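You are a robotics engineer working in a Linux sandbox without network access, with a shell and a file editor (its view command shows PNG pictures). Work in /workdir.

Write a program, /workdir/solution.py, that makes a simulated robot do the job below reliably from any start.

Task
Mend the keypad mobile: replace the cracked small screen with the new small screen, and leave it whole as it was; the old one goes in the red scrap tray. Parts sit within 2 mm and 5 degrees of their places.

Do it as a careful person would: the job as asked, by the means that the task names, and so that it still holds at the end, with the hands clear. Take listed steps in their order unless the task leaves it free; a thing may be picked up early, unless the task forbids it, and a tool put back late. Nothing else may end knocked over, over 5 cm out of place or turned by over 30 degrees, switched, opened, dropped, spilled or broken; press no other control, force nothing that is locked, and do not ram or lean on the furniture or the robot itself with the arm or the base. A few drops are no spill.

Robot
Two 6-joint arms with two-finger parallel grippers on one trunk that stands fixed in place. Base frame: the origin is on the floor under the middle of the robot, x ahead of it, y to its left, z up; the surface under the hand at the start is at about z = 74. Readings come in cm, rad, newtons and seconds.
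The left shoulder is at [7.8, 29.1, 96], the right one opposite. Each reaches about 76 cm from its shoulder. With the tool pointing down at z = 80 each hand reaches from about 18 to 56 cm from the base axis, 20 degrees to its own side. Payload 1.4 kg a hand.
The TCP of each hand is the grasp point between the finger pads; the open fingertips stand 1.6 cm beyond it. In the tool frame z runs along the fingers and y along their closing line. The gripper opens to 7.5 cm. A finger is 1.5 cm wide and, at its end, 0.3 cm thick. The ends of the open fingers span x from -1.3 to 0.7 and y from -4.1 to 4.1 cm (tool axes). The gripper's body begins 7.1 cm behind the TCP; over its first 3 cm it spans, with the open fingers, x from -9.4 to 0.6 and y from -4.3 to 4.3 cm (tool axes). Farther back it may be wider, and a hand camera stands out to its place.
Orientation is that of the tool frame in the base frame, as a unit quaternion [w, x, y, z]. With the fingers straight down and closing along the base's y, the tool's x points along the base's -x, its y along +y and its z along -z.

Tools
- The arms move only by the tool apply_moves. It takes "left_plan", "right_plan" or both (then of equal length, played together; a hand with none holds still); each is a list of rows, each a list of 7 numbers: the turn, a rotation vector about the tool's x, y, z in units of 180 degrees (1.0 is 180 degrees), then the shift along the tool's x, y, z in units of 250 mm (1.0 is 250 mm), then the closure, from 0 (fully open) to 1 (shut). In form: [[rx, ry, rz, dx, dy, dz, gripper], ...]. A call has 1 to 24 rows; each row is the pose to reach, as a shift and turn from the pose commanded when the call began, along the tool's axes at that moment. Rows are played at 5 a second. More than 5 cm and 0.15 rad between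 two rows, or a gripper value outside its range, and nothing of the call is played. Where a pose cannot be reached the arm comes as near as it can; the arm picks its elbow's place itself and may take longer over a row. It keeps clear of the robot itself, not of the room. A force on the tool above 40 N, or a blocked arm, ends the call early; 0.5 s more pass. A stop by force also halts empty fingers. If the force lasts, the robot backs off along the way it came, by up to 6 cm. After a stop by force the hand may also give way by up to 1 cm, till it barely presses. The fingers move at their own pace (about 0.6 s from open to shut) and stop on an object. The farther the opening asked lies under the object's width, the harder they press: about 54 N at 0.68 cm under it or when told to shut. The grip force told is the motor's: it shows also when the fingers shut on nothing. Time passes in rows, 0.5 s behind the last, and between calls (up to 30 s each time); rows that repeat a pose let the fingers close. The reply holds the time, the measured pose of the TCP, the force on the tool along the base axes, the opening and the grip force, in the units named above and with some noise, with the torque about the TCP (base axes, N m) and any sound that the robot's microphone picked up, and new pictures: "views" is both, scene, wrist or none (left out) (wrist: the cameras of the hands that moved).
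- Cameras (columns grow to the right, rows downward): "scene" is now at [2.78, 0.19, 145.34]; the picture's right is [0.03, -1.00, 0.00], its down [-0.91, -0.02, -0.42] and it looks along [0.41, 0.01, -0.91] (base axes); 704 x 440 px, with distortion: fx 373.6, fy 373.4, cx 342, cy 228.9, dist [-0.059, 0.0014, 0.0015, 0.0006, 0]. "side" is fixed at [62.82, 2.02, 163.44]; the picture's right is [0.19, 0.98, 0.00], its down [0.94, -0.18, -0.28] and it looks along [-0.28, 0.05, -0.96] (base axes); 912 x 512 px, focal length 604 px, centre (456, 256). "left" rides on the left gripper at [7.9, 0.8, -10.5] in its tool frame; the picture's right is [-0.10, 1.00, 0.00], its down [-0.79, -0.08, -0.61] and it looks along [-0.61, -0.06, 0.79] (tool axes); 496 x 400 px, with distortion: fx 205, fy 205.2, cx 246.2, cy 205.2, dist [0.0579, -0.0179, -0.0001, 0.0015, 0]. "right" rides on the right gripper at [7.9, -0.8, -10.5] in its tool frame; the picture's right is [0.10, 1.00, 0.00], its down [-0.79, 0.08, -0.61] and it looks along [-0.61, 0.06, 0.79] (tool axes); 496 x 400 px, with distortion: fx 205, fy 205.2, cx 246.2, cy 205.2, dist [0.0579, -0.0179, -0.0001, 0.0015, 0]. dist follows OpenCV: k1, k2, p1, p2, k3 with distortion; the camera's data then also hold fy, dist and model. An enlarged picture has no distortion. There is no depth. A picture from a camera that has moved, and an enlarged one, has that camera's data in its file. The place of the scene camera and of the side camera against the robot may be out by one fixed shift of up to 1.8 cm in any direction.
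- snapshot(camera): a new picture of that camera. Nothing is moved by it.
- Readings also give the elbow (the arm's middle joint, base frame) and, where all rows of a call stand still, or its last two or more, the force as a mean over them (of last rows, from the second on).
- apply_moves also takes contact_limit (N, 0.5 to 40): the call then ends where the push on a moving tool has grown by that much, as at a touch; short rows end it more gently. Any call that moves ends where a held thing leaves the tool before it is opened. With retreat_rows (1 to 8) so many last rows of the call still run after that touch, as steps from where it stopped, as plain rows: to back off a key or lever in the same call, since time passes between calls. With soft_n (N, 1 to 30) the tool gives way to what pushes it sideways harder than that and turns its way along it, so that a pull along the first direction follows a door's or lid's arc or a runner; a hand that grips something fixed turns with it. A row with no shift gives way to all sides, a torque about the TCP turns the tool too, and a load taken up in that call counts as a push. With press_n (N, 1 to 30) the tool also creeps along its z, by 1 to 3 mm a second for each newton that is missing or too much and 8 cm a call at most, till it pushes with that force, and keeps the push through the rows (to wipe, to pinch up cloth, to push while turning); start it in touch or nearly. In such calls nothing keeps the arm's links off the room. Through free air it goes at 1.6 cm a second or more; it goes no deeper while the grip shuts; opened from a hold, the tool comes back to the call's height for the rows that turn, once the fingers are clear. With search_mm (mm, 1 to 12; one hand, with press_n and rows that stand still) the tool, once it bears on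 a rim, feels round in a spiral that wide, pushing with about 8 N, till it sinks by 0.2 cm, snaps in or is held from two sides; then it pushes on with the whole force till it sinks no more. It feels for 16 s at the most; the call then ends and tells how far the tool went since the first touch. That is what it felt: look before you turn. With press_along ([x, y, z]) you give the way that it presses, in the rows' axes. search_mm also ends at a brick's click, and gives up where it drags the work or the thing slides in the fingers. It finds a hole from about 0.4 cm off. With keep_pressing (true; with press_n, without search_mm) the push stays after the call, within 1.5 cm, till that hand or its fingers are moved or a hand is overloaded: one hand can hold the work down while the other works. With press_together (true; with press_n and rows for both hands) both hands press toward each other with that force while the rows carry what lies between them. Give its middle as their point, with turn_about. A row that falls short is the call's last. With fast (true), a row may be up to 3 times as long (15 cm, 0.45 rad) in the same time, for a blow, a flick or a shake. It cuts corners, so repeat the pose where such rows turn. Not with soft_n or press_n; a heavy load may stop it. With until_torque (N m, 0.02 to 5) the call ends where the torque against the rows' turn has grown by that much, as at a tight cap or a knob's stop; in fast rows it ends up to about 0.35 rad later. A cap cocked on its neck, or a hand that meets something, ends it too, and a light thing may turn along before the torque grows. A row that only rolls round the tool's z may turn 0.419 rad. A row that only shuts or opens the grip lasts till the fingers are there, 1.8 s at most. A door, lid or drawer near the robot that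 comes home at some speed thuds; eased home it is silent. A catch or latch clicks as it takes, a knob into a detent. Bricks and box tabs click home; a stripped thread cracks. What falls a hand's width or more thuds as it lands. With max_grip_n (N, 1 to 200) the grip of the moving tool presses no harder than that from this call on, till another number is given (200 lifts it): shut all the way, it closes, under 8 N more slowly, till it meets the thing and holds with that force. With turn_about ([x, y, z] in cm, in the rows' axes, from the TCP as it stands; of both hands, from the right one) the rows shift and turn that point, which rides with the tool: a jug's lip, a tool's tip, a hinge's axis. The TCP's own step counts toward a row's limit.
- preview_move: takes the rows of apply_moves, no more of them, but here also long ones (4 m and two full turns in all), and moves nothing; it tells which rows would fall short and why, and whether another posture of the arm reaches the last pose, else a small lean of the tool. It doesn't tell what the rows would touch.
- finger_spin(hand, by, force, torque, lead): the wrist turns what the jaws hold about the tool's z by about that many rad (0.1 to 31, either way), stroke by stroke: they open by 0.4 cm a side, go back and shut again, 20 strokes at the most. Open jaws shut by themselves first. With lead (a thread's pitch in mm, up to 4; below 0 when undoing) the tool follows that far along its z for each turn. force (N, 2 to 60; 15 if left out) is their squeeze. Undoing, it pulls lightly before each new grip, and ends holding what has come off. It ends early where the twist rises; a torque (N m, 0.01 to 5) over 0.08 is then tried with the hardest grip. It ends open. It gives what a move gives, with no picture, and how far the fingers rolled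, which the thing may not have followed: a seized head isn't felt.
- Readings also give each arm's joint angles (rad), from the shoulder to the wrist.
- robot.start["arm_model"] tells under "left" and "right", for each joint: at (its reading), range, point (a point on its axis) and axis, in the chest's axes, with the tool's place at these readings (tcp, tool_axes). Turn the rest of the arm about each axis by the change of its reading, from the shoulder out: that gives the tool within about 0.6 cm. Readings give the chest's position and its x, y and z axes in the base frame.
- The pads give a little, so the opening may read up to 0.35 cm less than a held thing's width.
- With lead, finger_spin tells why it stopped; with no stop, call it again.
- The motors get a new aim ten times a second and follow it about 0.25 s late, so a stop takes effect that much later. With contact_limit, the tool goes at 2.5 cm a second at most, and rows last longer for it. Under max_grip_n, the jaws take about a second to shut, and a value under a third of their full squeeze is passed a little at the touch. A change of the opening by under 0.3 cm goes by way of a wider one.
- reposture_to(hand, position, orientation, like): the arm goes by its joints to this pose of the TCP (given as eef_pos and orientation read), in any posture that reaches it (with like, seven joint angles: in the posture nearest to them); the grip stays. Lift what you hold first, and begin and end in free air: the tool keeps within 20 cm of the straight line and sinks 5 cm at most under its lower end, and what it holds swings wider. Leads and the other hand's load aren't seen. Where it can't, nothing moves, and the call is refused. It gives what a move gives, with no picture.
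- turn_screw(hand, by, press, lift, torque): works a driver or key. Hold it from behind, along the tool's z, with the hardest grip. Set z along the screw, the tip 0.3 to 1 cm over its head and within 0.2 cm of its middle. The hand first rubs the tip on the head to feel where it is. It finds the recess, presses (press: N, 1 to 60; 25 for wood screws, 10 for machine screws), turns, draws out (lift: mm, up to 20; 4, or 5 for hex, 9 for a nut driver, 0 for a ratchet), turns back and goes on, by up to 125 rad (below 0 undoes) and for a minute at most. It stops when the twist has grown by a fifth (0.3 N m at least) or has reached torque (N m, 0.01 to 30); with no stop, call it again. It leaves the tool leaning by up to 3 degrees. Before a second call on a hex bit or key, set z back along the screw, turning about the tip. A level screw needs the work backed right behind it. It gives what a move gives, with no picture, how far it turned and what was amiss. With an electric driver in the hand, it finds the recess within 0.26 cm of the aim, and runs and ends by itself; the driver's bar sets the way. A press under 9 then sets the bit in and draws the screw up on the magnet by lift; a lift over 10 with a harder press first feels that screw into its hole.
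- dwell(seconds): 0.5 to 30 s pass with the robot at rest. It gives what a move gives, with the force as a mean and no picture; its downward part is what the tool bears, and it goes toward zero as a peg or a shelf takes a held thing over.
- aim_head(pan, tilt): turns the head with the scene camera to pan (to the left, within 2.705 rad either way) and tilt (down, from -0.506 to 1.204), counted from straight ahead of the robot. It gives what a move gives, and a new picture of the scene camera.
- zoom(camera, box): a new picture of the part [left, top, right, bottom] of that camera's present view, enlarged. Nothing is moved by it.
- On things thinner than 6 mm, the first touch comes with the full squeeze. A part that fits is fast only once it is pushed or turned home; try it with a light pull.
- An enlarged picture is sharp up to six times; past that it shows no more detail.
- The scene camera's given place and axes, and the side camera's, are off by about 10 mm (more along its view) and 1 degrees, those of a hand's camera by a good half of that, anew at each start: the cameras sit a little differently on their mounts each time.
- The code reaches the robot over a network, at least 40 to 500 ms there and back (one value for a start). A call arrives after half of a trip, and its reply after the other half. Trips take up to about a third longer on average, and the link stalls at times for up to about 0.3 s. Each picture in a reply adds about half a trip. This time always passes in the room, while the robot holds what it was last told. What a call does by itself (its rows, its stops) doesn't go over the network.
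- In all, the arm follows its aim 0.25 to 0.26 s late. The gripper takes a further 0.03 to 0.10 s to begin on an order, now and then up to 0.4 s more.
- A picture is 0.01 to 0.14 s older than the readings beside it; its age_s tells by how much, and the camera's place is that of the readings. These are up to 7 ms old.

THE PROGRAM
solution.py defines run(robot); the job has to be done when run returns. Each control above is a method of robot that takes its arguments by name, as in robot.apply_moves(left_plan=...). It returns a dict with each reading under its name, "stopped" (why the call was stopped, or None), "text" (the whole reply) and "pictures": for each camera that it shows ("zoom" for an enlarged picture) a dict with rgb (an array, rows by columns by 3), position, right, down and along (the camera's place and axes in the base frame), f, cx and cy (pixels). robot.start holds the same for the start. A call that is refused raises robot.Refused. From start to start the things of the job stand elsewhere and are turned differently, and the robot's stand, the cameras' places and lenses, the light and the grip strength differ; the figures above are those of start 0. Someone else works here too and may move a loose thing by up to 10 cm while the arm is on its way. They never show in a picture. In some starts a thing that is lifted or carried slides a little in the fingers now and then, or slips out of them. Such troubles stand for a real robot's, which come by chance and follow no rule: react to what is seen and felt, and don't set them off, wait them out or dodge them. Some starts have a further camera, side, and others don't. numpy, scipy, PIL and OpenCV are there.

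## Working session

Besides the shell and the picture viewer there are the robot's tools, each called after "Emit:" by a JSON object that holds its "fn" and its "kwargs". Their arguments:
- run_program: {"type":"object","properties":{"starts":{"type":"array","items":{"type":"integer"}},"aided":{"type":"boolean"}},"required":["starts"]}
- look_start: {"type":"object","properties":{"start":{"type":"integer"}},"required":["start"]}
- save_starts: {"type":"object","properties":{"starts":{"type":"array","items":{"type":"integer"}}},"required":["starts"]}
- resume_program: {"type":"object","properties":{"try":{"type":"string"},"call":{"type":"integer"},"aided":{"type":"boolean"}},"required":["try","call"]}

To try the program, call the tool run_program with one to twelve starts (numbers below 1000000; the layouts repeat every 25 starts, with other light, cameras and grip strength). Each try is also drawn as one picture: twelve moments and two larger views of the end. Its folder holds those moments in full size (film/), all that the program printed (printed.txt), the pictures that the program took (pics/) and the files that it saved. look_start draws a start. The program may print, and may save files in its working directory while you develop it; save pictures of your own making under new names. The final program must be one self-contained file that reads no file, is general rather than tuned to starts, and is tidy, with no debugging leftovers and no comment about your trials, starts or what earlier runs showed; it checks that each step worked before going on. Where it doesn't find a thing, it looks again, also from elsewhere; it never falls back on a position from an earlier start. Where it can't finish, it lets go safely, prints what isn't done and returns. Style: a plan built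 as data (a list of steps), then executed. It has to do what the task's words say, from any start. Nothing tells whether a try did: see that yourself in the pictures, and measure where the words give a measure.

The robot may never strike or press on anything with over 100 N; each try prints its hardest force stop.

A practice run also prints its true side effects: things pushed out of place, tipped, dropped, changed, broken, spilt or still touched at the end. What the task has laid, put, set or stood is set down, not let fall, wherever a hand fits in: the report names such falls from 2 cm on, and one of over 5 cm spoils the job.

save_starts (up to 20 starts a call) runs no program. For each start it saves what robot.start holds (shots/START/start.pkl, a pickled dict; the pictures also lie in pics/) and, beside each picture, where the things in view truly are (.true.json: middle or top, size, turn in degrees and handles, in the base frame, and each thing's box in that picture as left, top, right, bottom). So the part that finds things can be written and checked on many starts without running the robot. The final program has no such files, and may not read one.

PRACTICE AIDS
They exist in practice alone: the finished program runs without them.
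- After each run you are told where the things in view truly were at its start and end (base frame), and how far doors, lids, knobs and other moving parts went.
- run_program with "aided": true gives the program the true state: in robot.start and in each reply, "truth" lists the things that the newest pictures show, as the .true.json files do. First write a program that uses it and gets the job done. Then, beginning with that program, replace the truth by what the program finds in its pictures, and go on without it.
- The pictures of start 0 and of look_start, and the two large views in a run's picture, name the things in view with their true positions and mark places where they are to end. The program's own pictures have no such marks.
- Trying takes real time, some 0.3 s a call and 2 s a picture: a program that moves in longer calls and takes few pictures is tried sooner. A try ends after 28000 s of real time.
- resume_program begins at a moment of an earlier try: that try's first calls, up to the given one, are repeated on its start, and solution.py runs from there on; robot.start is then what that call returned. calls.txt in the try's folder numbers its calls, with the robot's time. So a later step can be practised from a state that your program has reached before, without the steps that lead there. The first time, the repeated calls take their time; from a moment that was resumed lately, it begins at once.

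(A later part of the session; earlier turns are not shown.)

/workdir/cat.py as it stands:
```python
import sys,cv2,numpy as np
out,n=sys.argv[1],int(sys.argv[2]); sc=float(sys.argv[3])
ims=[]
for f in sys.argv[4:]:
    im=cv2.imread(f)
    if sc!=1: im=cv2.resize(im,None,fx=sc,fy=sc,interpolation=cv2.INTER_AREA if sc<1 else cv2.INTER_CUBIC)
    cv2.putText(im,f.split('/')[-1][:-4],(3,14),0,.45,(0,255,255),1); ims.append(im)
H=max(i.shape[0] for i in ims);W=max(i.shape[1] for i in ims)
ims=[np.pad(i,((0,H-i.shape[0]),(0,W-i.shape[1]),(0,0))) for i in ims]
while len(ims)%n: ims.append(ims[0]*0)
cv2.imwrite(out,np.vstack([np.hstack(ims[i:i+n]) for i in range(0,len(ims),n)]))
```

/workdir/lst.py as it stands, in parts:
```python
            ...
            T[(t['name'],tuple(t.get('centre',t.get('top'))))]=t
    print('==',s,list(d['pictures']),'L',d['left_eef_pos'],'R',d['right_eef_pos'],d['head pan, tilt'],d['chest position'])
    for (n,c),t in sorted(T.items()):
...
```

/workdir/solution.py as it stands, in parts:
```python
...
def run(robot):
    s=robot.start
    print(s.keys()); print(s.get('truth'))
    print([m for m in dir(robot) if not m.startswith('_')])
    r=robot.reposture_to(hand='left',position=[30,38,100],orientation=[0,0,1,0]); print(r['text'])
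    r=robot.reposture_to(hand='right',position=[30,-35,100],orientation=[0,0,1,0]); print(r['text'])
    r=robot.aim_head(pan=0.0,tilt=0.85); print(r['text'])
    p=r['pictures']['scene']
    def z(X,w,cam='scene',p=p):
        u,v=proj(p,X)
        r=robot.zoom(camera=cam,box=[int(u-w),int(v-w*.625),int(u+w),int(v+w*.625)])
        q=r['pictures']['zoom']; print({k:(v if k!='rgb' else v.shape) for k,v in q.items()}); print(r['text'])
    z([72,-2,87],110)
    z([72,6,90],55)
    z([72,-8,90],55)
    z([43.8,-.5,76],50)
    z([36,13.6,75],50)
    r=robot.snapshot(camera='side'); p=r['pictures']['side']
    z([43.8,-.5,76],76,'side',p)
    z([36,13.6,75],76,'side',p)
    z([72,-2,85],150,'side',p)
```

View /workdir/v/a.png

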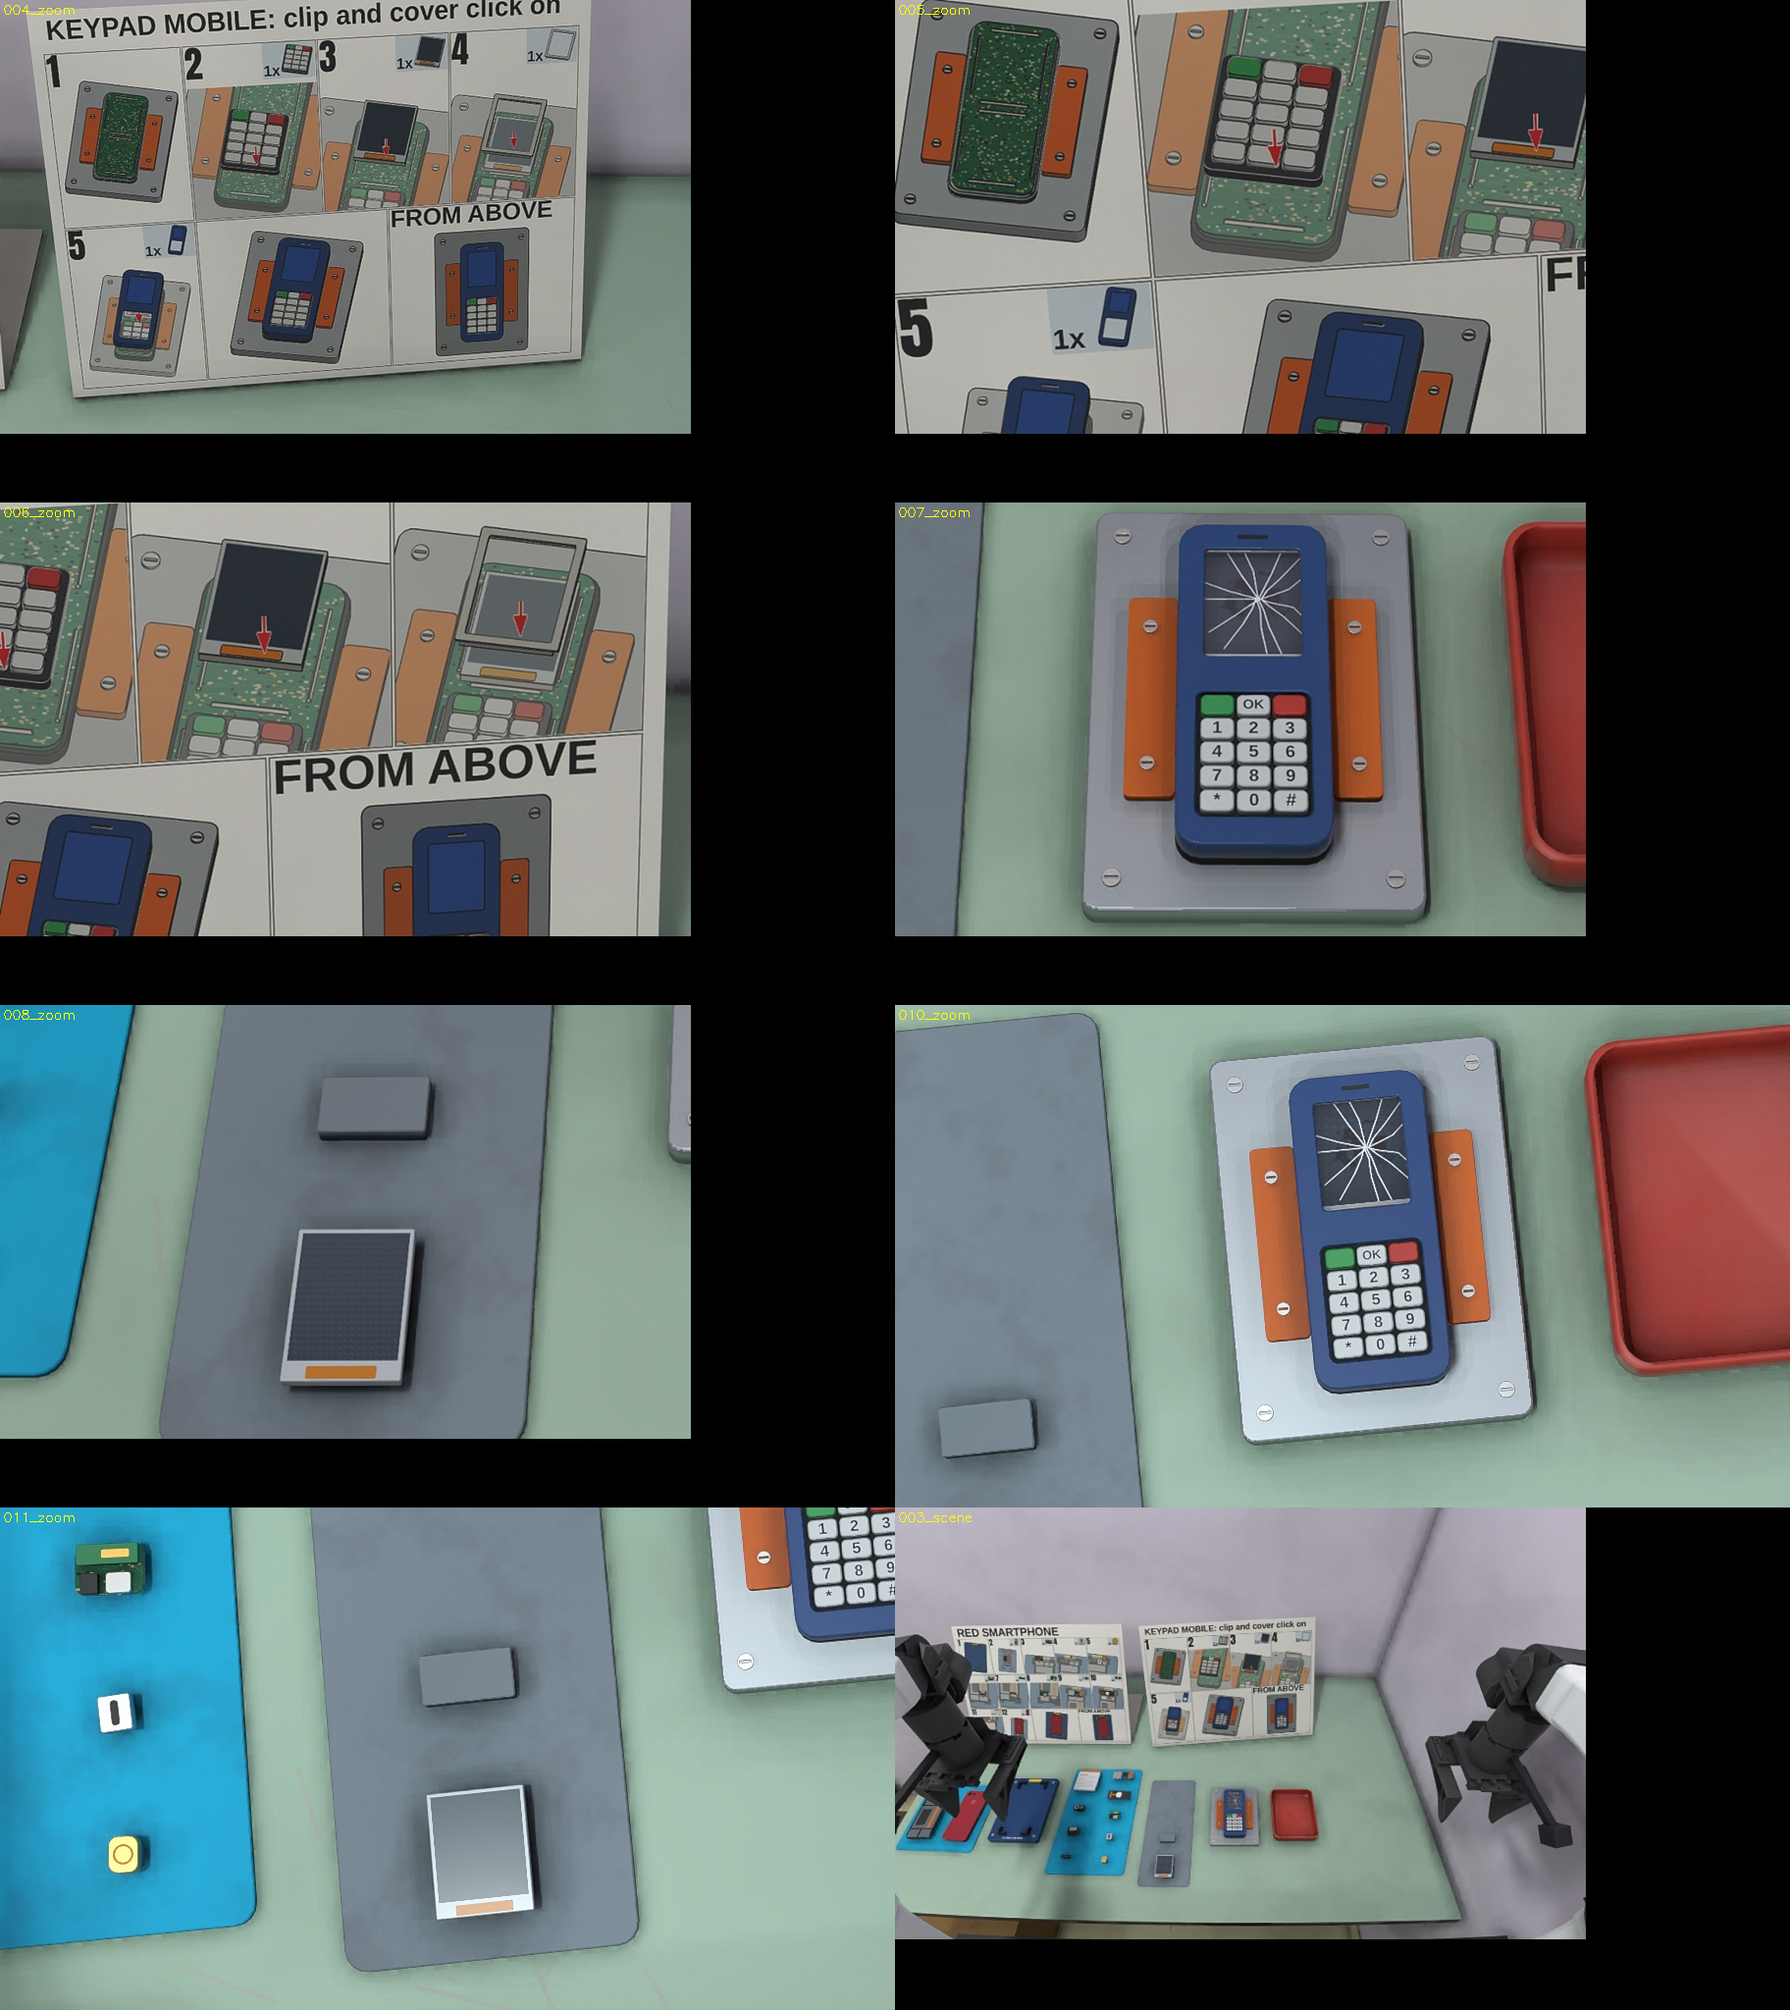

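```bash
cd /workdir; cat > kin.py <<'E'
import numpy as np
from scipy.spatial.transform import Rotation as Rot
from scipy.optimize import least_squares
class Kin:
    def __init__(s,start,hand):
        m=start['arm_model'][hand]; k=[0,1,3,4,5,6]
        s.at=np.array(m['at'])[k]; s.rng=np.array(m['range'])[k]
        s.pt=np.array(m['point'])[k]+start['chest position']; s.ax=np.array(m['axis'])[k]; s.ax/=np.linalg.norm(s.ax,axis=1)[:,None]
        s.T0=np.eye(4); s.T0[:3,:3]=Rot.from_matrix(np.array(m['tool_axes']).T).as_matrix(); s.T0[:3,3]=np.array(m['tcp'])+start['chest position']
    def fk(s,q):
        T=np.eye(4)
        Rs=Rot.from_rotvec(s.ax*(q-s.at)[:,None]).as_matrix()
        for R,p in zip(Rs,s.pt):
            A=np.eye(4);A[:3,:3]=R;A[:3,3]=p-R@p;T=T@A
        return T@s.T0
    def ik(s,T,q0=None):
        def f(q):
            F=s.fk(q); return np.r_[F[:3,3]-T[:3,3],20*Rot.from_matrix(F[:3,:3]@T[:3,:3].T).as_rotvec()]
        best=None
        for r in (0,1.5,-1.5):
            q=s.at.copy(); q[5]=r
            o=least_squares(f,q,bounds=(s.rng[:,0],s.rng[:,1]),max_nfev=40)
            if best is None or o.cost<best.cost: best=o
            if o.cost<1e-6: break
        return best.x,np.linalg.norm(best.fun)
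def down(p,head):
    T=np.eye(4); T[:3,:3]=Rot.from_euler('z',head,degrees=True).as_matrix()@np.diag([-1,1,-1.]); T[:3,3]=p; return T
E
cat > reach.py <<'E'
import pickle,json,glob,numpy as np
from kin import *
seen=set()
for s in range(25):
    d=pickle.load(open(f'shots/{s}/start.pkl','rb'))
    T={}
    for f in glob.glob(f'shots/{s}/pics/*.true.json'):
        for t in json.load(open(f))['things']:
            if t['name']=='parts mat' and t['size'][0]>11: continue
            T[t['name']]=t
    c=T['front cover']; key=tuple(c['centre'])
    h=c['yaw']+90; u=np.array([np.cos(np.radians(h)),np.sin(np.radians(h)),0]); l=np.array([-u[1],u[0],0])
    m=T['parts mat']; hm=m['yaw']+90; um=np.array([np.cos(np.radians(hm)),np.sin(np.radians(hm)),0])
    rel=np.array(m['centre'])-c['centre']
    print(s,key,h,'mat rel',round(rel@u,1),round(rel@l,1),hm-h,'scr',round((np.array(T['new small screen']['centre'])-m['centre'])@um,2))
    if key in seen and s not in (21,23): continue
    seen.add(key)
    P={'cov':(np.array(c['centre'])+[0,0,1.3],h),'scr':(np.array(T['cracked small screen']['centre'])+[0,0,1.5],h),'new':(np.array(T['new small screen']['centre'])+[0,0,1.5],hm),'park':(np.array(m['centre'])+um*5.5+[0,0,1.5],hm),'tray':(np.array(c['centre'])-13*l,h)}
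    for hand in('left','right'):
        K=Kin(d,hand)
        for fl in(0,180):
            o=[]
            for n,(p,hh) in P.items():
                q,e=K.ik(down(p,hh+fl)); o.append(f'{n} e{e:.1f} el{q[2]:.2f} r{q[5]:.2f}')
            print('    ',hand[0],fl,' | '.join(o))
E
python3 reach.py
```

```text
0 (38.4, 9.4, 76.0) 45.0 mat rel -3.1 13.4 4.0 scr -8.79
     l 0 cov e0.0 el1.73 r1.24 | scr e0.0 el1.68 r1.18 | new e0.0 el2.47 r1.61 | park e0.0 el2.32 r1.07 | tray e0.0 el0.71 r1.32
     l 180 cov e0.0 el1.83 r-1.68 | scr e0.0 el1.81 r-1.74 | new e0.0 el2.39 r-1.19 | park e0.0 el2.45 r-1.76 | tray e0.0 el0.90 r-1.65
     r 0 cov e1.3 el0.24 r0.09 | scr e2.9 el0.24 r0.09 | new e0.0 el1.25 r0.33 | park e4.5 el0.24 r0.26 | tray e1.5 el0.24 r-0.15
     r 180 cov e16.1 el1.05 r-2.06 | scr e16.4 el0.72 r-2.06 | new e10.7 el1.70 r-2.06 | park e13.4 el0.24 r-2.06 | tray e15.1 el1.03 r2.06
1 (49.0, 5.9, 76.0) 45.0 mat rel -1.7 13.4 -7.0 scr -8.76
     l 0 cov e0.0 el0.89 r1.21 | scr e0.0 el0.75 r1.17 | new e0.0 el2.01 r1.23 | park e0.0 el1.64 r0.90 | tray e6.0 el0.24 r1.33
     l 180 cov e0.0 el1.13 r-1.76 | scr e0.0 el1.08 r-1.81 | new e0.0 el2.10 r-1.65 | park e0.0 el1.91 r-2.05 | tray e4.9 el0.24 r-1.75
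     r 0 cov e4.5 el0.24 r-0.09 | scr e6.1 el0.24 r-0.08 | new e0.0 el0.91 r0.30 | park e6.9 el0.24 r0.25 | tray e6.0 el0.24 r-0.30
     r 180 cov e16.6 el0.24 r2.06 | scr e17.0 el0.24 r2.06 | new e11.6 el1.47 r-2.06 | park e14.3 el0.24 r-2.06 | tray e13.0 el0.24 r2.06
2 (41.9, 5.9, 76.0) 45.0 mat rel -6.3 13.2 9.0 scr -8.86
     l 0 cov e0.0 el1.44 r1.28 | scr e0.0 el1.37 r1.22 | new e0.0 el2.22 r1.81 | park e0.0 el2.22 r1.32 | tray e2.2 el0.24 r1.36
     l 180 cov e0.0 el1.55 r-1.66 | scr e0.0 el1.52 r-1.72 | new e0.0 el2.07 r-1.07 | park e0.0 el2.26 r-1.52 | tray e1.3 el0.24 r-1.65
     r 0 cov e1.2 el0.24 r-0.00 | scr e2.9 el0.24 r-0.00 | new e0.0 el1.59 r0.15 | park e1.8 el0.24 r0.11 | tray e2.1 el0.24 r-0.23
     r 180 cov e17.7 el1.06 r-2.06 | scr e17.9 el0.71 r2.06 | new e13.2 el2.01 r-2.06 | park e15.8 el0.97 r-2.06 | tray e13.5 el0.93 r2.06
3 (45.5, 2.3, 76.0) 45.0 mat rel -1.4 12.6 1.0 scr -8.77
     l 0 cov e0.0 el1.05 r1.31 | scr e0.0 el0.97 r1.26 | new e0.0 el1.97 r1.52 | park e0.0 el1.79 r1.14 | tray e5.3 el0.24 r1.40
     l 180 cov e0.0 el1.18 r-1.65 | scr e0.0 el1.16 r-1.71 | new e0.0 el1.94 r-1.38 | park e0.0 el1.94 r-1.78 | tray e4.5 el0.24 r-1.67
     r 0 cov e1.3 el0.24 r-0.09 | scr e3.0 el0.24 r-0.09 | new e0.0 el1.35 r0.15 | park e4.0 el0.24 r0.11 | tray e2.9 el0.24 r-0.32
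     r 180 cov e16.0 el1.05 r2.06 | scr e16.3 el0.70 r2.06 | new e13.8 el1.80 r-2.06 | park e16.0 el0.24 r-2.06 | tray e12.0 el0.75 r2.06
4 (45.5, 2.3, 76.0) 45.0 mat rel 2.4 13.6 4.0 scr -8.79
5 (49.0, 5.9, 76.0) 45.0 mat rel -0.6 14.1 6.0 scr -8.82
6 (49.0, 5.9, 76.0) 45.0 mat rel 0.1 14.2 5.0 scr -8.87
7 (48.8, -5.5, 76.0) 0.0 mat rel -6.1 13.6 5.0 scr -8.74
     l 0 cov e3.6 el0.24 r0.66 | scr e5.0 el0.24 r0.64 | new e0.0 el1.75 r0.69 | park e0.0 el0.85 r0.51 | tray e9.0 el0.24 r0.84
     l 180 cov e5.8 el0.32 r-2.06 | scr e6.5 el0.24 r-2.06 | new e3.3 el2.05 r-2.06 | park e7.7 el1.41 r-2.06 | tray e6.6 el0.24 r-2.06
     r 0 cov e0.0 el0.40 r0.48 | scr e1.4 el0.24 r0.46 | new e0.0 el1.00 r0.77 | park e4.6 el0.24 r0.63 | tray e0.0 el1.12 r0.24
     r 180 cov e8.5 el1.25 r-2.06 | scr e9.1 el1.04 r-2.06 | new e2.8 el1.45 r-2.06 | park e6.6 el0.24 r-2.06 | tray e12.5 el1.61 r-2.06
8 (43.8, -0.5, 76.0) 0.0 mat rel -1.8 14.2 -7.0 scr -8.76
     l 0 cov e0.0 el0.69 r0.63 | scr e0.6 el0.24 r0.60 | new e0.0 el1.96 r0.34 | park e0.0 el1.07 r0.24 | tray e4.5 el0.24 r0.82
     l 180 cov e5.7 el1.31 r-2.06 | scr e6.4 el1.13 r-2.06 | new e8.6 el2.32 r-2.06 | park e12.5 el1.58 r-2.06 | tray e3.1 el0.24 r-2.06
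     r 0 cov e0.0 el0.78 r0.61 | scr e0.2 el0.24 r0.58 | new e0.6 el0.24 r1.07 | park e5.7 el0.24 r0.90 | tray e0.0 el1.38 r0.37
     r 180 cov e5.9 el1.35 r-2.06 | scr e6.6 el1.19 r-2.06 | new e0.0 el0.89 r-1.92 | park e3.1 el0.24 r-2.06 | tray e9.7 el1.80 r-2.06
9 (45.5, 2.3, 76.0) 45.0 mat rel -4.6 12.5 6.0 scr -8.81
10 (49.0, 5.9, 76.0) 45.0 mat rel -0.4 13.6 1.0 scr -8.77
11 (49.0, 5.9, 76.0) 45.0 mat rel 2.7 13.3 -1.0 scr -8.77
12 (45.5, 2.3, 76.0) 45.0 mat rel -0.6 14.2 2.0 scr -8.78
13 (45.5, 2.3, 76.0) 45.0 mat rel 0.3 13.4 -6.0 scr -8.81
14 (43.8, -0.5, 76.0) 0.0 mat rel -3.0 14.2 0.0 scr -8.8
15 (45.5, 9.4, 76.0) 45.0 mat rel -6.8 12.3 5.0 scr -8.73
     l 0 cov e0.0 el1.31 r1.17 | scr e0.0 el1.23 r1.13 | new e0.0 el2.19 r1.58 | park e0.0 el2.05 r1.15 | tray e3.0 el0.24 r1.28
     l 180 cov e0.0 el1.50 r-1.78 | scr e0.0 el1.46 r-1.84 | new e0.0 el2.12 r-1.28 | park e0.0 el2.17 r-1.73 | tray e1.7 el0.24 r-1.74
     r 0 cov e4.4 el0.24 r-0.00 | scr e6.0 el0.24 r-0.00 | new e0.0 el1.31 r0.17 | park e4.4 el0.24 r0.14 | tray e5.2 el0.24 r-0.22
     r 180 cov e18.2 el0.24 r2.06 | scr e18.5 el0.24 r2.06 | new e13.5 el1.76 r-2.06 | park e15.7 el0.24 r-2.06 | tray e14.3 el0.24 r2.06
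16 (38.4, 9.4, 76.0) 45.0 mat rel 0.8 13.4 -6.0 scr -8.75
17 (45.5, 2.3, 76.0) 45.0 mat rel -1.7 14.4 3.0 scr -8.78
18 (49.0, 5.9, 76.0) 45.0 mat rel -1.9 14.2 2.0 scr -8.77
19 (52.5, 9.4, 76.0) 45.0 mat rel -3.3 13.4 -1.0 scr -8.77
     l 0 cov e0.0 el0.58 r1.12 | scr e0.3 el0.24 r1.08 | new e0.0 el1.96 r1.25 | park e0.0 el1.58 r0.92 | tray e7.0 el0.24 r1.26
     l 180 cov e0.0 el1.02 r-1.86 | scr e0.0 el0.93 r-1.91 | new e0.0 el2.04 r-1.64 | park e0.0 el1.84 r-2.03 | tray e5.4 el0.24 r-1.83
     r 0 cov e7.6 el0.24 r-0.08 | scr e9.3 el0.24 r-0.08 | new e0.3 el0.24 r0.18 | park e9.1 el0.24 r0.15 | tray e9.0 el0.24 r-0.29
     r 180 cov e17.6 el0.24 r2.06 | scr e18.2 el0.24 r2.06 | new e14.2 el1.22 r-2.06 | park e17.0 el0.24 r-2.06 | tray e14.5 el0.24 r2.06
20 (41.9, 5.9, 76.0) 45.0 mat rel -0.8 13.6 -2.0 scr -8.77
21 (48.8, -5.5, 76.0) 0.0 mat rel -6.1 13.7 -7.0 scr -8.77
     l 0 cov e3.6 el0.24 r0.66 | scr e5.0 el0.24 r0.64 | new e0.0 el1.78 r0.46 | park e0.0 el0.73 r0.34 | tray e9.0 el0.24 r0.84
     l 180 cov e5.8 el0.31 r-2.06 | scr e6.5 el0.24 r-2.06 | new e7.3 el2.13 r-2.06 | park e11.1 el1.37 r-2.06 | tray e6.6 el0.24 r-2.06
     r 0 cov e0.0 el0.39 r0.48 | scr e1.4 el0.24 r0.46 | new e0.0 el0.91 r1.00 | park e3.8 el0.24 r0.81 | tray e0.0 el1.11 r0.24
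     r 180 cov e8.5 el1.25 r-2.06 | scr e9.1 el1.04 r-2.06 | new e0.0 el1.30 r-1.98 | park e3.0 el0.24 r-2.06 | tray e12.5 el1.61 r-2.06
22 (45.5, 2.3, 76.0) 45.0 mat rel 1.8 12.7 -7.0 scr -8.76
23 (45.5, 2.3, 76.0) 45.0 mat rel 8.2 12.0 -6.0 scr -8.81
     l 0 cov e0.0 el1.05 r1.31 | scr e0.0 el0.97 r1.26 | new e0.0 el1.87 r1.13 | park e0.0 el1.39 r0.84 | tray e5.3 el0.24 r1.40
     l 180 cov e0.0 el1.18 r-1.65 | scr e0.0 el1.16 r-1.71 | new e0.0 el2.01 r-1.78 | park e1.2 el1.72 r-2.06 | tray e4.5 el0.24 r-1.67
     r 0 cov e1.3 el0.24 r-0.09 | scr e3.0 el0.24 r-0.09 | new e1.1 el0.24 r0.24 | park e9.9 el0.24 r0.20 | tray e3.0 el0.24 r-0.32
     r 180 cov e16.0 el1.05 r2.06 | scr e16.4 el0.70 r2.06 | new e13.2 el1.10 r-2.06 | park e16.4 el0.24 r-2.06 | tray e12.0 el0.75 r2.06
24 (45.5, 2.3, 76.0) 45.0 mat rel 0.9 15.1 -1.0 scr -8.84
```

```bash
cd /workdir; cat > lib0.py <<'E'
import numpy as np, cv2, pickle, time
from scipy.spatial.transform import Rotation as Rot
np.set_printoptions(precision=3,suppress=True,linewidth=160)
def pose(p,R):
    T=np.eye(4);T[:3,:3]=R;T[:3,3]=p;return T
def rz(a): return Rot.from_euler('z',a,degrees=True).as_matrix()
def down(p,head,pitch=0):
    return pose(p,rz(head)@Rot.from_euler('y',-pitch,degrees=True).as_matrix()@np.diag([-1,1,-1.]))
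def quat(T):
    x,y,z,w=Rot.from_matrix(T[:3,:3]).as_quat(); return [float(w),float(x),float(y),float(z)]
def rd(r,h):
    w,x,y,z=r[h+'_orientation']; return pose(r[h+'_eef_pos'],Rot.from_quat([x,y,z,w]).as_matrix())
def campose(p): return pose(p['position'],Rot.from_matrix(np.array([p['right'],p['down'],p['along']]).T).as_matrix())
def proj(p,X):
    d=np.array(X,float)-np.array(p['position'])
    x,y,z=d@np.array(p['right']),d@np.array(p['down']),d@np.array(p['along'])
    return p['cx']+p['f']*x/z,p['cy']+p['f']*y/z
LOG=[]
class Arm:
    def __init__(s,robot,h):
        s.r=robot;s.h=h;s.last=robot.start;s.cmd=rd(robot.start,h);s.g=0.
    def repo(s,T):
        s.last=s.r.reposture_to(hand=s.h,position=[float(v) for v in T[:3,3]],orientation=quat(T)); s.cmd=T.copy(); return s.last
    def rows(s,Ts,g):
        out=[]
        for T in Ts:
            D=np.linalg.inv(s.cmd)@T
            out.append([float(v) for v in np.r_[Rot.from_matrix(D[:3,:3]).as_rotvec()/np.pi,D[:3,3]/25,g]])
        return out
    def play(s,Ts,g=None,**k):
        if g is not None: s.g=g
        s.last=s.r.apply_moves(**{s.h+'_plan':s.rows(Ts,s.g)},**k); s.cmd=Ts[-1].copy()
        LOG.append((s.cmd.copy(),{a:b for a,b in s.last.items() if a!='pictures'}))
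        if s.last['stopped']: print('STOP',s.last['stopped'])
        return s.last
    def go(s,T,g=None,step=3.,hold=0,**k):
        rv=Rot.from_matrix(T[:3,:3]@s.cmd[:3,:3].T).as_rotvec(); d=T[:3,3]-s.cmd[:3,3]
        n=int(max(1,np.ceil(np.linalg.norm(d)/step),np.ceil(np.linalg.norm(rv)/.12)))
        Ts=[pose(s.cmd[:3,3]+d*t,Rot.from_rotvec(rv*t).as_matrix()@s.cmd[:3,:3]) for t in np.arange(1,n+1)/n]
        Ts+=[T]*hold
        for i in range(0,len(Ts),24): s.play(Ts[i:i+24],g,**k)
        return s.last
    def err(s):
        M=rd(s.last,s.h); return np.r_[M[:3,3]-s.cmd[:3,3],np.degrees(Rot.from_matrix(M[:3,:3]@s.cmd[:3,:3].T).as_rotvec())]
    def say(s,t=''):
        r=s.last;h=s.h
        print(t,'t',r['t'],'pos',r[h+'_eef_pos'],'err',s.err().round(2),'F',r[h+'_force'],'op',r[h+'_opening'],r[h+'_grip_force'],{k:v for k,v in r.items() if 'sound' in k or 'heard' in k})
def zoomat(robot,cam,p,X,w):
    u,v=proj(p,X); H,W=p['rgb'].shape[:2]; hh=w*H/W
    u=np.clip(u,w,W-w);v=np.clip(v,hh,H-hh)
    return robot.zoom(camera=cam,box=[int(u-w),int(v-hh),int(u+w),int(v+hh)])['pictures']['zoom']
E
cat lib0.py - > solution.py <<'E'
def run(robot):
    L=Arm(robot,'left');R=Arm(robot,'right')
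    R.repo(down([30,-35,100],0))
    r=robot.aim_head(pan=0.2,tilt=1.1); p=r['pictures']['scene']
    zoomat(robot,'scene',p,[38.4,9.4,76],55)
    u=np.array([.7071,.7071,0]); c=np.array([38.4,9.4,76.])
    for z in (86,82,79.5):
        L.go(down(c+[0,0,z-76],45),views='wrist'); L.say()
        p=L.last['pictures']['left']; print({k:v for k,v in p.items() if k!='rgb'})
        q=zoomat(robot,'left',p,c,110); print({k:v for k,v in q.items() if k!='rgb'})
    L.go(down(c+[0,0,6],45),g=.5,hold=3,views='wrist'); L.say()
    zoomat(robot,'left',p,c+[0,0,1],110)
    L.go(L.cmd,g=1,hold=3,views='wrist'); L.say()
    zoomat(robot,'left',p,c+[0,0,1],110)
    L.go(L.cmd,g=.3,hold=3)
    # small steps
    T0=L.cmd.copy()
    for ax in range(3):
        for d in (0,.05,.1,.15,.2,.3,.4,.3,.2,.15,.1,.05,0,-.1,-.2,0):
            T=T0.copy();T[ax,3]+=d
            L.go(T); L.say(f'{ax} {d}')
    for i in range(4):
        L.last=robot.dwell(seconds=.5); L.say('dwell')
    print(L.last['text'])
    L.go(down([36,5,88],0),g=.5,hold=2)
    # side views of the left hand from the right hand's camera
    T=pose([36,-14,92],rz(90)@Rot.from_euler('y',-50,degrees=True).as_matrix()@np.diag([-1,1,-1.]))
    try:
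        R.repo(T); R.say()
        p=robot.snapshot(camera='right')['pictures']['right']
        zoomat(robot,'right',p,[36,5,90],70)
    except robot.Refused as e: print(e)
    pickle.dump(LOG,open('log.pkl','wb'))
E
```

```text
(no output)
```

Emit:
{"fn": "run_program", "kwargs": {"starts": [0]}}

```text
start 0: the program ran to its end; ended at 69 s after 70 calls; force stops 0; side effects: none; picture: runs/004_start0/film.png
truly, at the start (base frame, cm): keypad middle [36.6, 7.6, 76.2], turned -45.0 degrees; new small screen middle [20.9, 10.1, 75.2], turned -41.0 degrees; front cover middle [38.4, 9.4, 76.0], turned -45.0 degrees; cracked small screen middle [40.2, 11.2, 76.0], turned -45.0 degrees; scrap top [47.6, 0.2, 74.4], turned -45.0 degrees; parts mat middle [26.7, 16.7, 74.5], turned -41.0 degrees; charging port board middle [19.3, 27.8, 75.2], turned -48.0 degrees; earpiece middle [15.6, 24.1, 75.2], turned -42.0 degrees; fingerprint sensor plate middle [23.0, 31.5, 75.0], turned -47.0 degrees; red scrap tray middle [47.6, 0.2, 75.1], turned -45.0 degrees; small main board middle [26.8, 35.3, 75.2], turned -43.0 degrees; parts mat middle [16.5, 30.6, 74.5], turned -45.0 degrees; twin camera middle [14.6, 34.7, 75.3], turned -49.0 degrees; compact battery middle [19.9, 39.9, 75.3], turned -47.0 degrees; leaflet middle [63.7, 30.4, 87.3], turned -41.0 degrees
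truly, at the end (base frame, cm): keypad middle [36.6, 7.6, 76.2], turned -45.0 degrees; new small screen middle [20.9, 10.1, 75.2], turned -41.0 degrees; front cover middle [38.4, 9.4, 76.0], turned -45.0 degrees; cracked small screen middle [40.2, 11.2, 76.0], turned -45.0 degrees; scrap top [47.6, 0.2, 74.4], turned -45.0 degrees; red scrap tray middle [47.6, 0.2, 75.1], turned -45.0 degrees; parts mat middle [26.7, 16.7, 74.5], turned -41.0 degrees; charging port board middle [19.3, 27.8, 75.2], turned -48.0 degrees; fingerprint sensor plate middle [23.0, 31.5, 75.0], turned -47.0 degrees; small main board middle [26.8, 35.3, 75.2], turned -43.0 degrees; parts mat middle [16.5, 30.6, 74.5], turned -45.0 degrees; leaflet middle [63.7, 30.4, 87.3], turned -41.0 degrees; loudspeaker middle [10.7, 30.8, 75.2], turned -42.0 degrees; twin camera middle [14.6, 34.7, 75.3], turned -49.0 degrees; compact battery middle [19.9, 39.9, 75.3], turned -47.0 degrees
.1 pos [38.3, 9.44, 82.16] err [-0.1   0.04 -0.24  0.12  0.3   0.03] F [-0.3, 0.8, -0.5] op 5.24 0.0 {}
2 0.3 t 52.0 pos [38.3, 9.44, 82.16] err [-0.1   0.04 -0.14  0.12  0.3   0.03] F [0.8, -0.2, -0.3] op 5.24 0.1 {}
2 0.2 t 52.9 pos [38.32, 9.43, 82.14] err [-0.08  0.03 -0.06  0.06  0.15  0.03] F [0.4, -0.7, -0.1] op 5.24 0.0 {}
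2 0.15 t 53.9 pos [38.3, 9.44, 82.03] err [-0.1   0.04 -0.12  0.06  0.15  0.03] F [1.6, -0.7, 0.6] op 5.24 0.1 {}
2 0.1 t 54.8 pos [38.3, 9.45, 82.03] err [-0.1   0.05 -0.07  0.06  0.15  0.03] F [0.3, -0.1, 1.1] op 5.24 0.0 {}
2 0.05 t 55.7 pos [38.3, 9.43, 82.03] err [-0.1   0.03 -0.02  0.06  0.15  0.03] F [-0.1, -1.1, -0.5] op 5.24 0.1 {}
2 0 t 56.7 pos [38.33, 9.41, 82.03] err [-0.07  0.01  0.03  0.11  0.04  0.03] F [0.2, 0.4, -0.2] op 5.24 0.0 {}
2 -0.1 t 57.6 pos [38.33, 9.42, 81.97] err [-0.07  0.02  0.07  0.    0.    0.03] F [-0.7, -0.1, 0.2] op 5.24 0.1 {}
2 -0.2 t 58.6 pos [38.41, 9.47, 81.96] err [ 0.01  0.07  0.16  0.04 -0.11  0.18] F [0.8, -0.6, 0.0] op 5.24 0.1 {}
2 0 t 59.5 pos [38.37, 9.4, 82.0] err [-0.03  0.    0.   -0.11 -0.04  0.03] F [-1.1, 0.7, 0.5] op 5.24 0.1 {}
dwell t 60.7 pos [38.37, 9.41, 81.98] err [-0.03  0.01 -0.02 -0.11 -0.04  0.03] F [-0.3, 0.2, 0.1] op 5.24 0.0 {}
dwell t 61.9 pos [38.38, 9.41, 81.98] err [-0.02  0.01 -0.02 -0.11 -0.04  0.03] F [-1.1, 0.2, 0.1] op 5.24 0.1 {}
dwell t 63.1 pos [38.38, 9.41, 81.99] err [-0.02  0.01 -0.01 -0.11 -0.04  0.03] F [-0.5, 0.0, 0.4] op 5.24 0.0 {}
dwell t 64.3 pos [38.38, 9.41, 81.99] err [-0.02  0.01 -0.01 -0.11 -0.04  0.03] F [-0.7, 0.7, 0.8] op 5.24 0.0 {}
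t: 64.3
left_eef_pos: [38.38, 9.41, 81.99]
left_orientation: [0.0, -0.383, 0.924, -0.001]
left_force: [-0.7, 0.7, 0.8]
left_mean force: [-0.08, 0.18, 0.04]
left_ft_torque: [0.0, 0.01, -0.02]
left_opening: 5.24
left_grip_force: 0.0
left_joint angles: [0.457, 0.611, 0.0, 1.679, 0.85, 1.571, 1.244]
left_elbow: [21.35, 22.37, 117.83]
right_eef_pos: [30.01, -35.12, 99.95]
right_orientation: [-0.001, 0.001, 1.0, -0.004]
right_force: [0.4, -0.1, 1.1]
right_mean force: [0.59, -0.27, 0.09]
right_ft_torque: [-0.05, -0.01, 0.02]
right_opening: 7.51
right_grip_force: 0.0
right_joint angles: [-0.175, 0.065, 0.0, 1.681, 1.396, 1.578, -0.173]
right_elbow: [9.65, -30.57, 122.31]
chest position: [0.01, -0.0, 96.0]
chest axes: [[1.0, 0.0, 0.0], [0.0, 1.0, 0.0], [0.0, 0.0, 1.0]]
head pan, tilt: [0.202, 1.098]
 t 68.2 pos [36.07, -14.01, 92.12] err [ 0.07 -0.01  0.12 -0.13 -0.28  0.23] F [-1.3, -0.2, -0.3] op 7.51 0.0 {}
```

```bash
cd /workdir; head -58 runs/004_start0/printed.txt | cut -c1-330 | sed 's/ op .*//' ; ls runs/004_start0 runs/004_start0/pics | tr '\n' ' '; P=runs/004_start0/pics;  python3 cat.py v/a.png 4 1 $(ls $P/*.png | grep -v 000_ | grep -v 002_ | grep -v 003_)
```

```text
 t 5.7 pos [38.29, 9.52, 86.06] err [-0.11  0.12  0.06 -0.04  0.11 -0.23] F [-0.5, 0.2, 0.3]
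{'position': array([32.1 ,  4.54, 96.49]), 'right': array([-0.632,  0.775,  0.001]), 'down': array([0.614, 0.5  , 0.61 ]), 'along': array([ 0.472,  0.386, -0.792]), 'f': 205.0, 'cx': 246.2, 'cy': 205.2, 'fy': 205.2, 'dist': array([ 0.058, -0.018, -0.   ,  0.002,  0.   ]), 'model': 'radial', 'age_s': 0.047}
{'position': array([32.12,  4.56, 96.48]), 'right': array([-0.632,  0.775,  0.002]), 'down': array([0.615, 0.5  , 0.61 ]), 'along': array([ 0.472,  0.387, -0.792]), 'f': 466.4, 'cx': 255.4, 'cy': 331.0, 'age_s': 0.046}
 t 7.2 pos [38.5, 9.41, 82.17] err [ 0.1   0.01  0.17 -0.27 -0.24 -0.23] F [0.9, -0.2, -0.6]
{'position': array([32.24,  4.47, 92.56]), 'right': array([-0.632,  0.775, -0.004]), 'down': array([0.611, 0.502, 0.612]), 'along': array([ 0.477,  0.385, -0.79 ]), 'f': 205.0, 'cx': 246.2, 'cy': 205.2, 'fy': 205.2, 'dist': array([ 0.058, -0.018, -0.   ,  0.002,  0.   ]), 'model': 'radial', 'age_s': 0.037}
{'position': array([32.21,  4.41, 92.53]), 'right': array([-0.631,  0.775, -0.003]), 'down': array([0.612, 0.501, 0.612]), 'along': array([ 0.476,  0.384, -0.791]), 'f': 461.7, 'cx': 248.9, 'cy': 295.7, 'age_s': 0.032}
 t 8.6 pos [38.43, 9.41, 79.59] err [ 0.03  0.01  0.09 -0.11 -0.04 -0.23] F [-0.5, 0.7, 1.4]
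{'position': array([32.23,  4.45, 90.  ]), 'right': array([-0.632,  0.774, -0.001]), 'down': array([0.613, 0.501, 0.611]), 'along': array([ 0.473,  0.386, -0.792]), 'f': 205.0, 'cx': 246.2, 'cy': 205.2, 'fy': 205.2, 'dist': array([ 0.058, -0.018, -0.   ,  0.002,  0.   ]), 'model': 'radial', 'age_s': 0.034}
{'position': array([32.23,  4.45, 90.01]), 'right': array([-0.632,  0.774, -0.001]), 'down': array([0.613, 0.501, 0.611]), 'along': array([ 0.473,  0.386, -0.792]), 'f': 460.3, 'cx': 251.1, 'cy': 262.8, 'age_s': 0.039}
 t 10.5 pos [38.33, 9.48, 81.72] err [-0.07  0.08 -0.28  0.02  0.26 -0.23] F [0.6, 0.7, -0.8]
 t 12.6 pos [38.34, 9.49, 81.71] err [-0.06  0.09 -0.29  0.17  0.19 -0.23] F [-0.3, 0.8, -0.8]
0 0 t 15.9 pos [38.34, 9.46, 81.85] err [-0.06  0.06 -0.15  0.11  0.04  0.03] F [-0.1, -0.8, -0.8]
0 0.05 t 16.8 pos [38.34, 9.46, 81.85] err [-0.11  0.06 -0.15  0.11  0.04  0.03] F [0.2, 0.8, -0.4]
0 0.1 t 17.7 pos [38.38, 9.46, 81.86] err [-0.12  0.06 -0.14  0.11  0.04  0.03] F [-0.8, 0.4, 0.2]
0 0.15 t 18.6 pos [38.55, 9.38, 82.02] err [ 0.   -0.02  0.02  0.04 -0.11  0.18] F [-1.1, 0.4, 0.1]
0 0.2 t 19.5 pos [38.55, 9.38, 82.02] err [-0.05 -0.02  0.02  0.04 -0.11  0.18] F [-1.2, 0.7, -0.2]
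0 0.3 t 20.5 pos [38.62, 9.38, 82.07] err [-0.08 -0.02  0.07 -0.06 -0.15  0.18] F [-0.6, 1.3, 0.2]
0 0.4 t 21.5 pos [38.82, 9.33, 82.16] err [ 0.02 -0.07  0.16 -0.02 -0.26  0.03] F [-1.8, 0.8, 0.2]
0 0.3 t 22.4 pos [38.83, 9.33, 82.15] err [ 0.13 -0.07  0.15 -0.12 -0.3   0.03] F [0.6, 0.4, -0.5]
0 0.2 t 23.3 pos [38.75, 9.24, 82.14] err [ 0.15 -0.16  0.14 -0.12 -0.3   0.03] F [2.1, -0.9, 0.3]
0 0.15 t 24.2 pos [38.57, 9.43, 81.96] err [ 0.02  0.03 -0.04  0.11  0.04  0.03] F [0.8, 0.0, 0.0]
0 0.1 t 25.1 pos [38.57, 9.43, 81.96] err [ 0.07  0.03 -0.04  0.11  0.04  0.03] F [0.5, 0.4, 0.4]
0 0.05 t 26.0 pos [38.42, 9.46, 81.83] err [-0.03  0.06 -0.17  0.17  0.19  0.03] F [0.0, -0.1, -0.7]
0 0 t 26.9 pos [38.42, 9.46, 81.83] err [ 0.02  0.06 -0.17  0.17  0.19  0.03] F [-0.1, -0.2, -0.5]
0 -0.1 t 27.8 pos [38.28, 9.5, 81.87] err [-0.02  0.1  -0.13  0.12  0.3   0.03] F [0.5, -0.3, 1.0]
0 -0.2 t 28.7 pos [38.18, 9.5, 81.89] err [-0.02  0.1  -0.11  0.12  0.3   0.03] F [0.6, 0.0, -0.1]
0 0 t 29.6 pos [38.23, 9.51, 81.88] err [-0.17  0.11 -0.12  0.06  0.15  0.03] F [0.6, 0.1, 0.0]
1 0 t 30.6 pos [38.25, 9.49, 81.88] err [-0.15  0.09 -0.12  0.06  0.15  0.03] F [-0.6, 0.8, 0.2]
1 0.05 t 31.5 pos [38.26, 9.5, 81.88] err [-0.14  0.05 -0.12  0.06  0.15  0.03] F [0.8, -0.4, 0.4]
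1 0.1 t 32.4 pos [38.26, 9.56, 81.87] err [-0.14  0.06 -0.13  0.17  0.19  0.03] F [-0.4, -0.1, -1.3]
1 0.15 t 33.4 pos [38.29, 9.6, 81.87] err [-0.11  0.05 -0.13  0.17  0.19  0.18] F [-0.1, -1.0, -1.2]
1 0.2 t 34.3 pos [38.28, 9.59, 81.87] err [-0.12 -0.01 -0.13  0.17  0.19  0.03] F [0.1, -0.5, -0.5]
1 0.3 t 35.4 pos [38.33, 9.67, 81.87] err [-0.07 -0.03 -0.13  0.17  0.19  0.03] F [1.3, 0.0, 0.0]
1 0.4 t 36.3 pos [38.34, 9.77, 81.87] err [-0.06 -0.03 -0.13  0.17  0.19  0.03] F [0.0, -0.3, -0.2]
1 0.3 t 37.2 pos [38.31, 9.75, 81.85] err [-0.09  0.05 -0.15  0.02  0.26  0.03] F [0.5, -0.9, -1.2]
1 0.2 t 38.1 pos [38.29, 9.69, 81.87] err [-0.11  0.09 -0.13  0.12  0.3   0.03] F [-0.5, 0.5, -0.4]
1 0.15 t 39.0 pos [38.29, 9.7, 81.86] err [-0.11  0.15 -0.14  0.12  0.3   0.13] F [-1.5, 0.9, 0.1]
1 0.1 t 40.0 pos [38.27, 9.64, 81.87] err [-0.13  0.14 -0.13  0.12  0.3   0.13] F [-0.1, 0.2, 0.0]
1 0.05 t 40.9 pos [38.34, 9.58, 81.93] err [-0.06  0.13 -0.07  0.17  0.19  0.13] F [0.4, -0.2, 0.0]
1 0 t 41.8 pos [38.32, 9.53, 81.93] err [-0.08  0.13 -0.07  0.17  0.19  0.13] F [-0.2, -0.7, -0.8]
1 -0.1 t 42.7 pos [38.3, 9.49, 81.93] err [-0.1   0.19 -0.07  0.11  0.04  0.03] F [-0.2, 0.6, 0.0]
1 -0.2 t 43.6 pos [38.33, 9.32, 82.03] err [-0.07  0.12  0.03  0.    0.    0.03] F [-0.5, 0.4, 0.6]
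1 0 t 44.5 pos [38.42, 9.4, 82.05] err [0.02 0.   0.05 0.   0.   0.03] F [-0.2, -0.9, -0.9]
2 0 t 45.5 pos [38.41, 9.4, 82.05] err [0.01 0.   0.05 0.   0.   0.03] F [-0.2, 0.4, -0.2]
2 0.05 t 46.4 pos [38.39, 9.4, 82.07] err [-0.01  0.    0.02  0.    0.    0.03] F [1.0, -0.5, -0.8]
2 0.1 t 47.4 pos [38.39, 9.4, 82.05] err [-0.01  0.   -0.05  0.    0.    0.03] F [-0.2, 0.2, 0.8]
2 0.15 t 48.3 pos [38.39, 9.4, 82.05] err [-0.01  0.   -0.1   0.    0.    0.03] F [-1.0, -0.5, -0.1]
2 0.2 t 49.2 pos [38.33, 9.45, 82.05] err [-0.07  0.05 -0.15  0.17  0.19  0.03] F [0.1, -0.6, 0.8]
2 0.3 t 50.2 pos [38.31, 9.44, 82.12] err [-0.09  0.04 -0.18  0.12  0.3   0.03] F [0.0, 0.5, -0.1]
2 0.4 t 51.1 pos [38.3, 9.44, 82.16] err [-0.1   0.04 -0.24  0.12  0.3   0.03] F [-0.3, 0.8, -0.5]
2 0.3 t 52.0 pos [38.3, 9.44, 82.16] err [-0.1   0.04 -0.14  0.12  0.3   0.03] F [0.8, -0.2, -0.3]
2 0.2 t 52.9 pos [38.32, 9.43, 82.14] err [-0.08  0.03 -0.06  0.06  0.15  0.03] F [0.4, -0.7, -0.1]
2 0.15 t 53.9 pos [38.3, 9.44, 82.03] err [-0.1   0.04 -0.12  0.06  0.15  0.03] F [1.6, -0.7, 0.6]
2 0.1 t 54.8 pos [38.3, 9.45, 82.03] err [-0.1   0.05 -0.07  0.06  0.15  0.03] F [0.3, -0.1, 1.1]
2 0.05 t 55.7 pos [38.3, 9.43, 82.03] err [-0.1   0.03 -0.02  0.06  0.15  0.03] F [-0.1, -1.1, -0.5]
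2 0 t 56.7 pos [38.33, 9.41, 82.03] err [-0.07  0.01  0.03  0.11  0.04  0.03] F [0.2, 0.4, -0.2]
2 -0.1 t 57.6 pos [38.33, 9.42, 81.97] err [-0.07  0.02  0.07  0.    0.    0.03] F [-0.7, -0.1, 0.2]
2 -0.2 t 58.6 pos [38.41, 9.47, 81.96] err [ 0.01  0.07  0.16  0.04 -0.11  0.18] F [0.8, -0.6, 0.0]
runs/004_start0: calls.txt film film.png log.pkl pics printed.txt solution.py  runs/004_start0/pics: 000_left.json 000_left.png 000_right.json 000_right.png 000_scene.json 000_scene.png 000_side.json 000_side.png 002_scene.json 002_scene.png 003_zoom.json 003_zoom.png 004_left.json 004_left.png 005_zoom.json 005_zoom.png 006_left.json 006_left.png 007_zoom.json 007_zoom.png 008_left.json 008_left.png 010_zoom.json 010_zoom.png 011_left.json 011_left.png 012_zoom.json 012_zoom.png 013_left.json 013_left.png 014_zoom.json 014_zoom.png 080_right.json 080_right.png 081_zoom.json 081_zoom.png 
```

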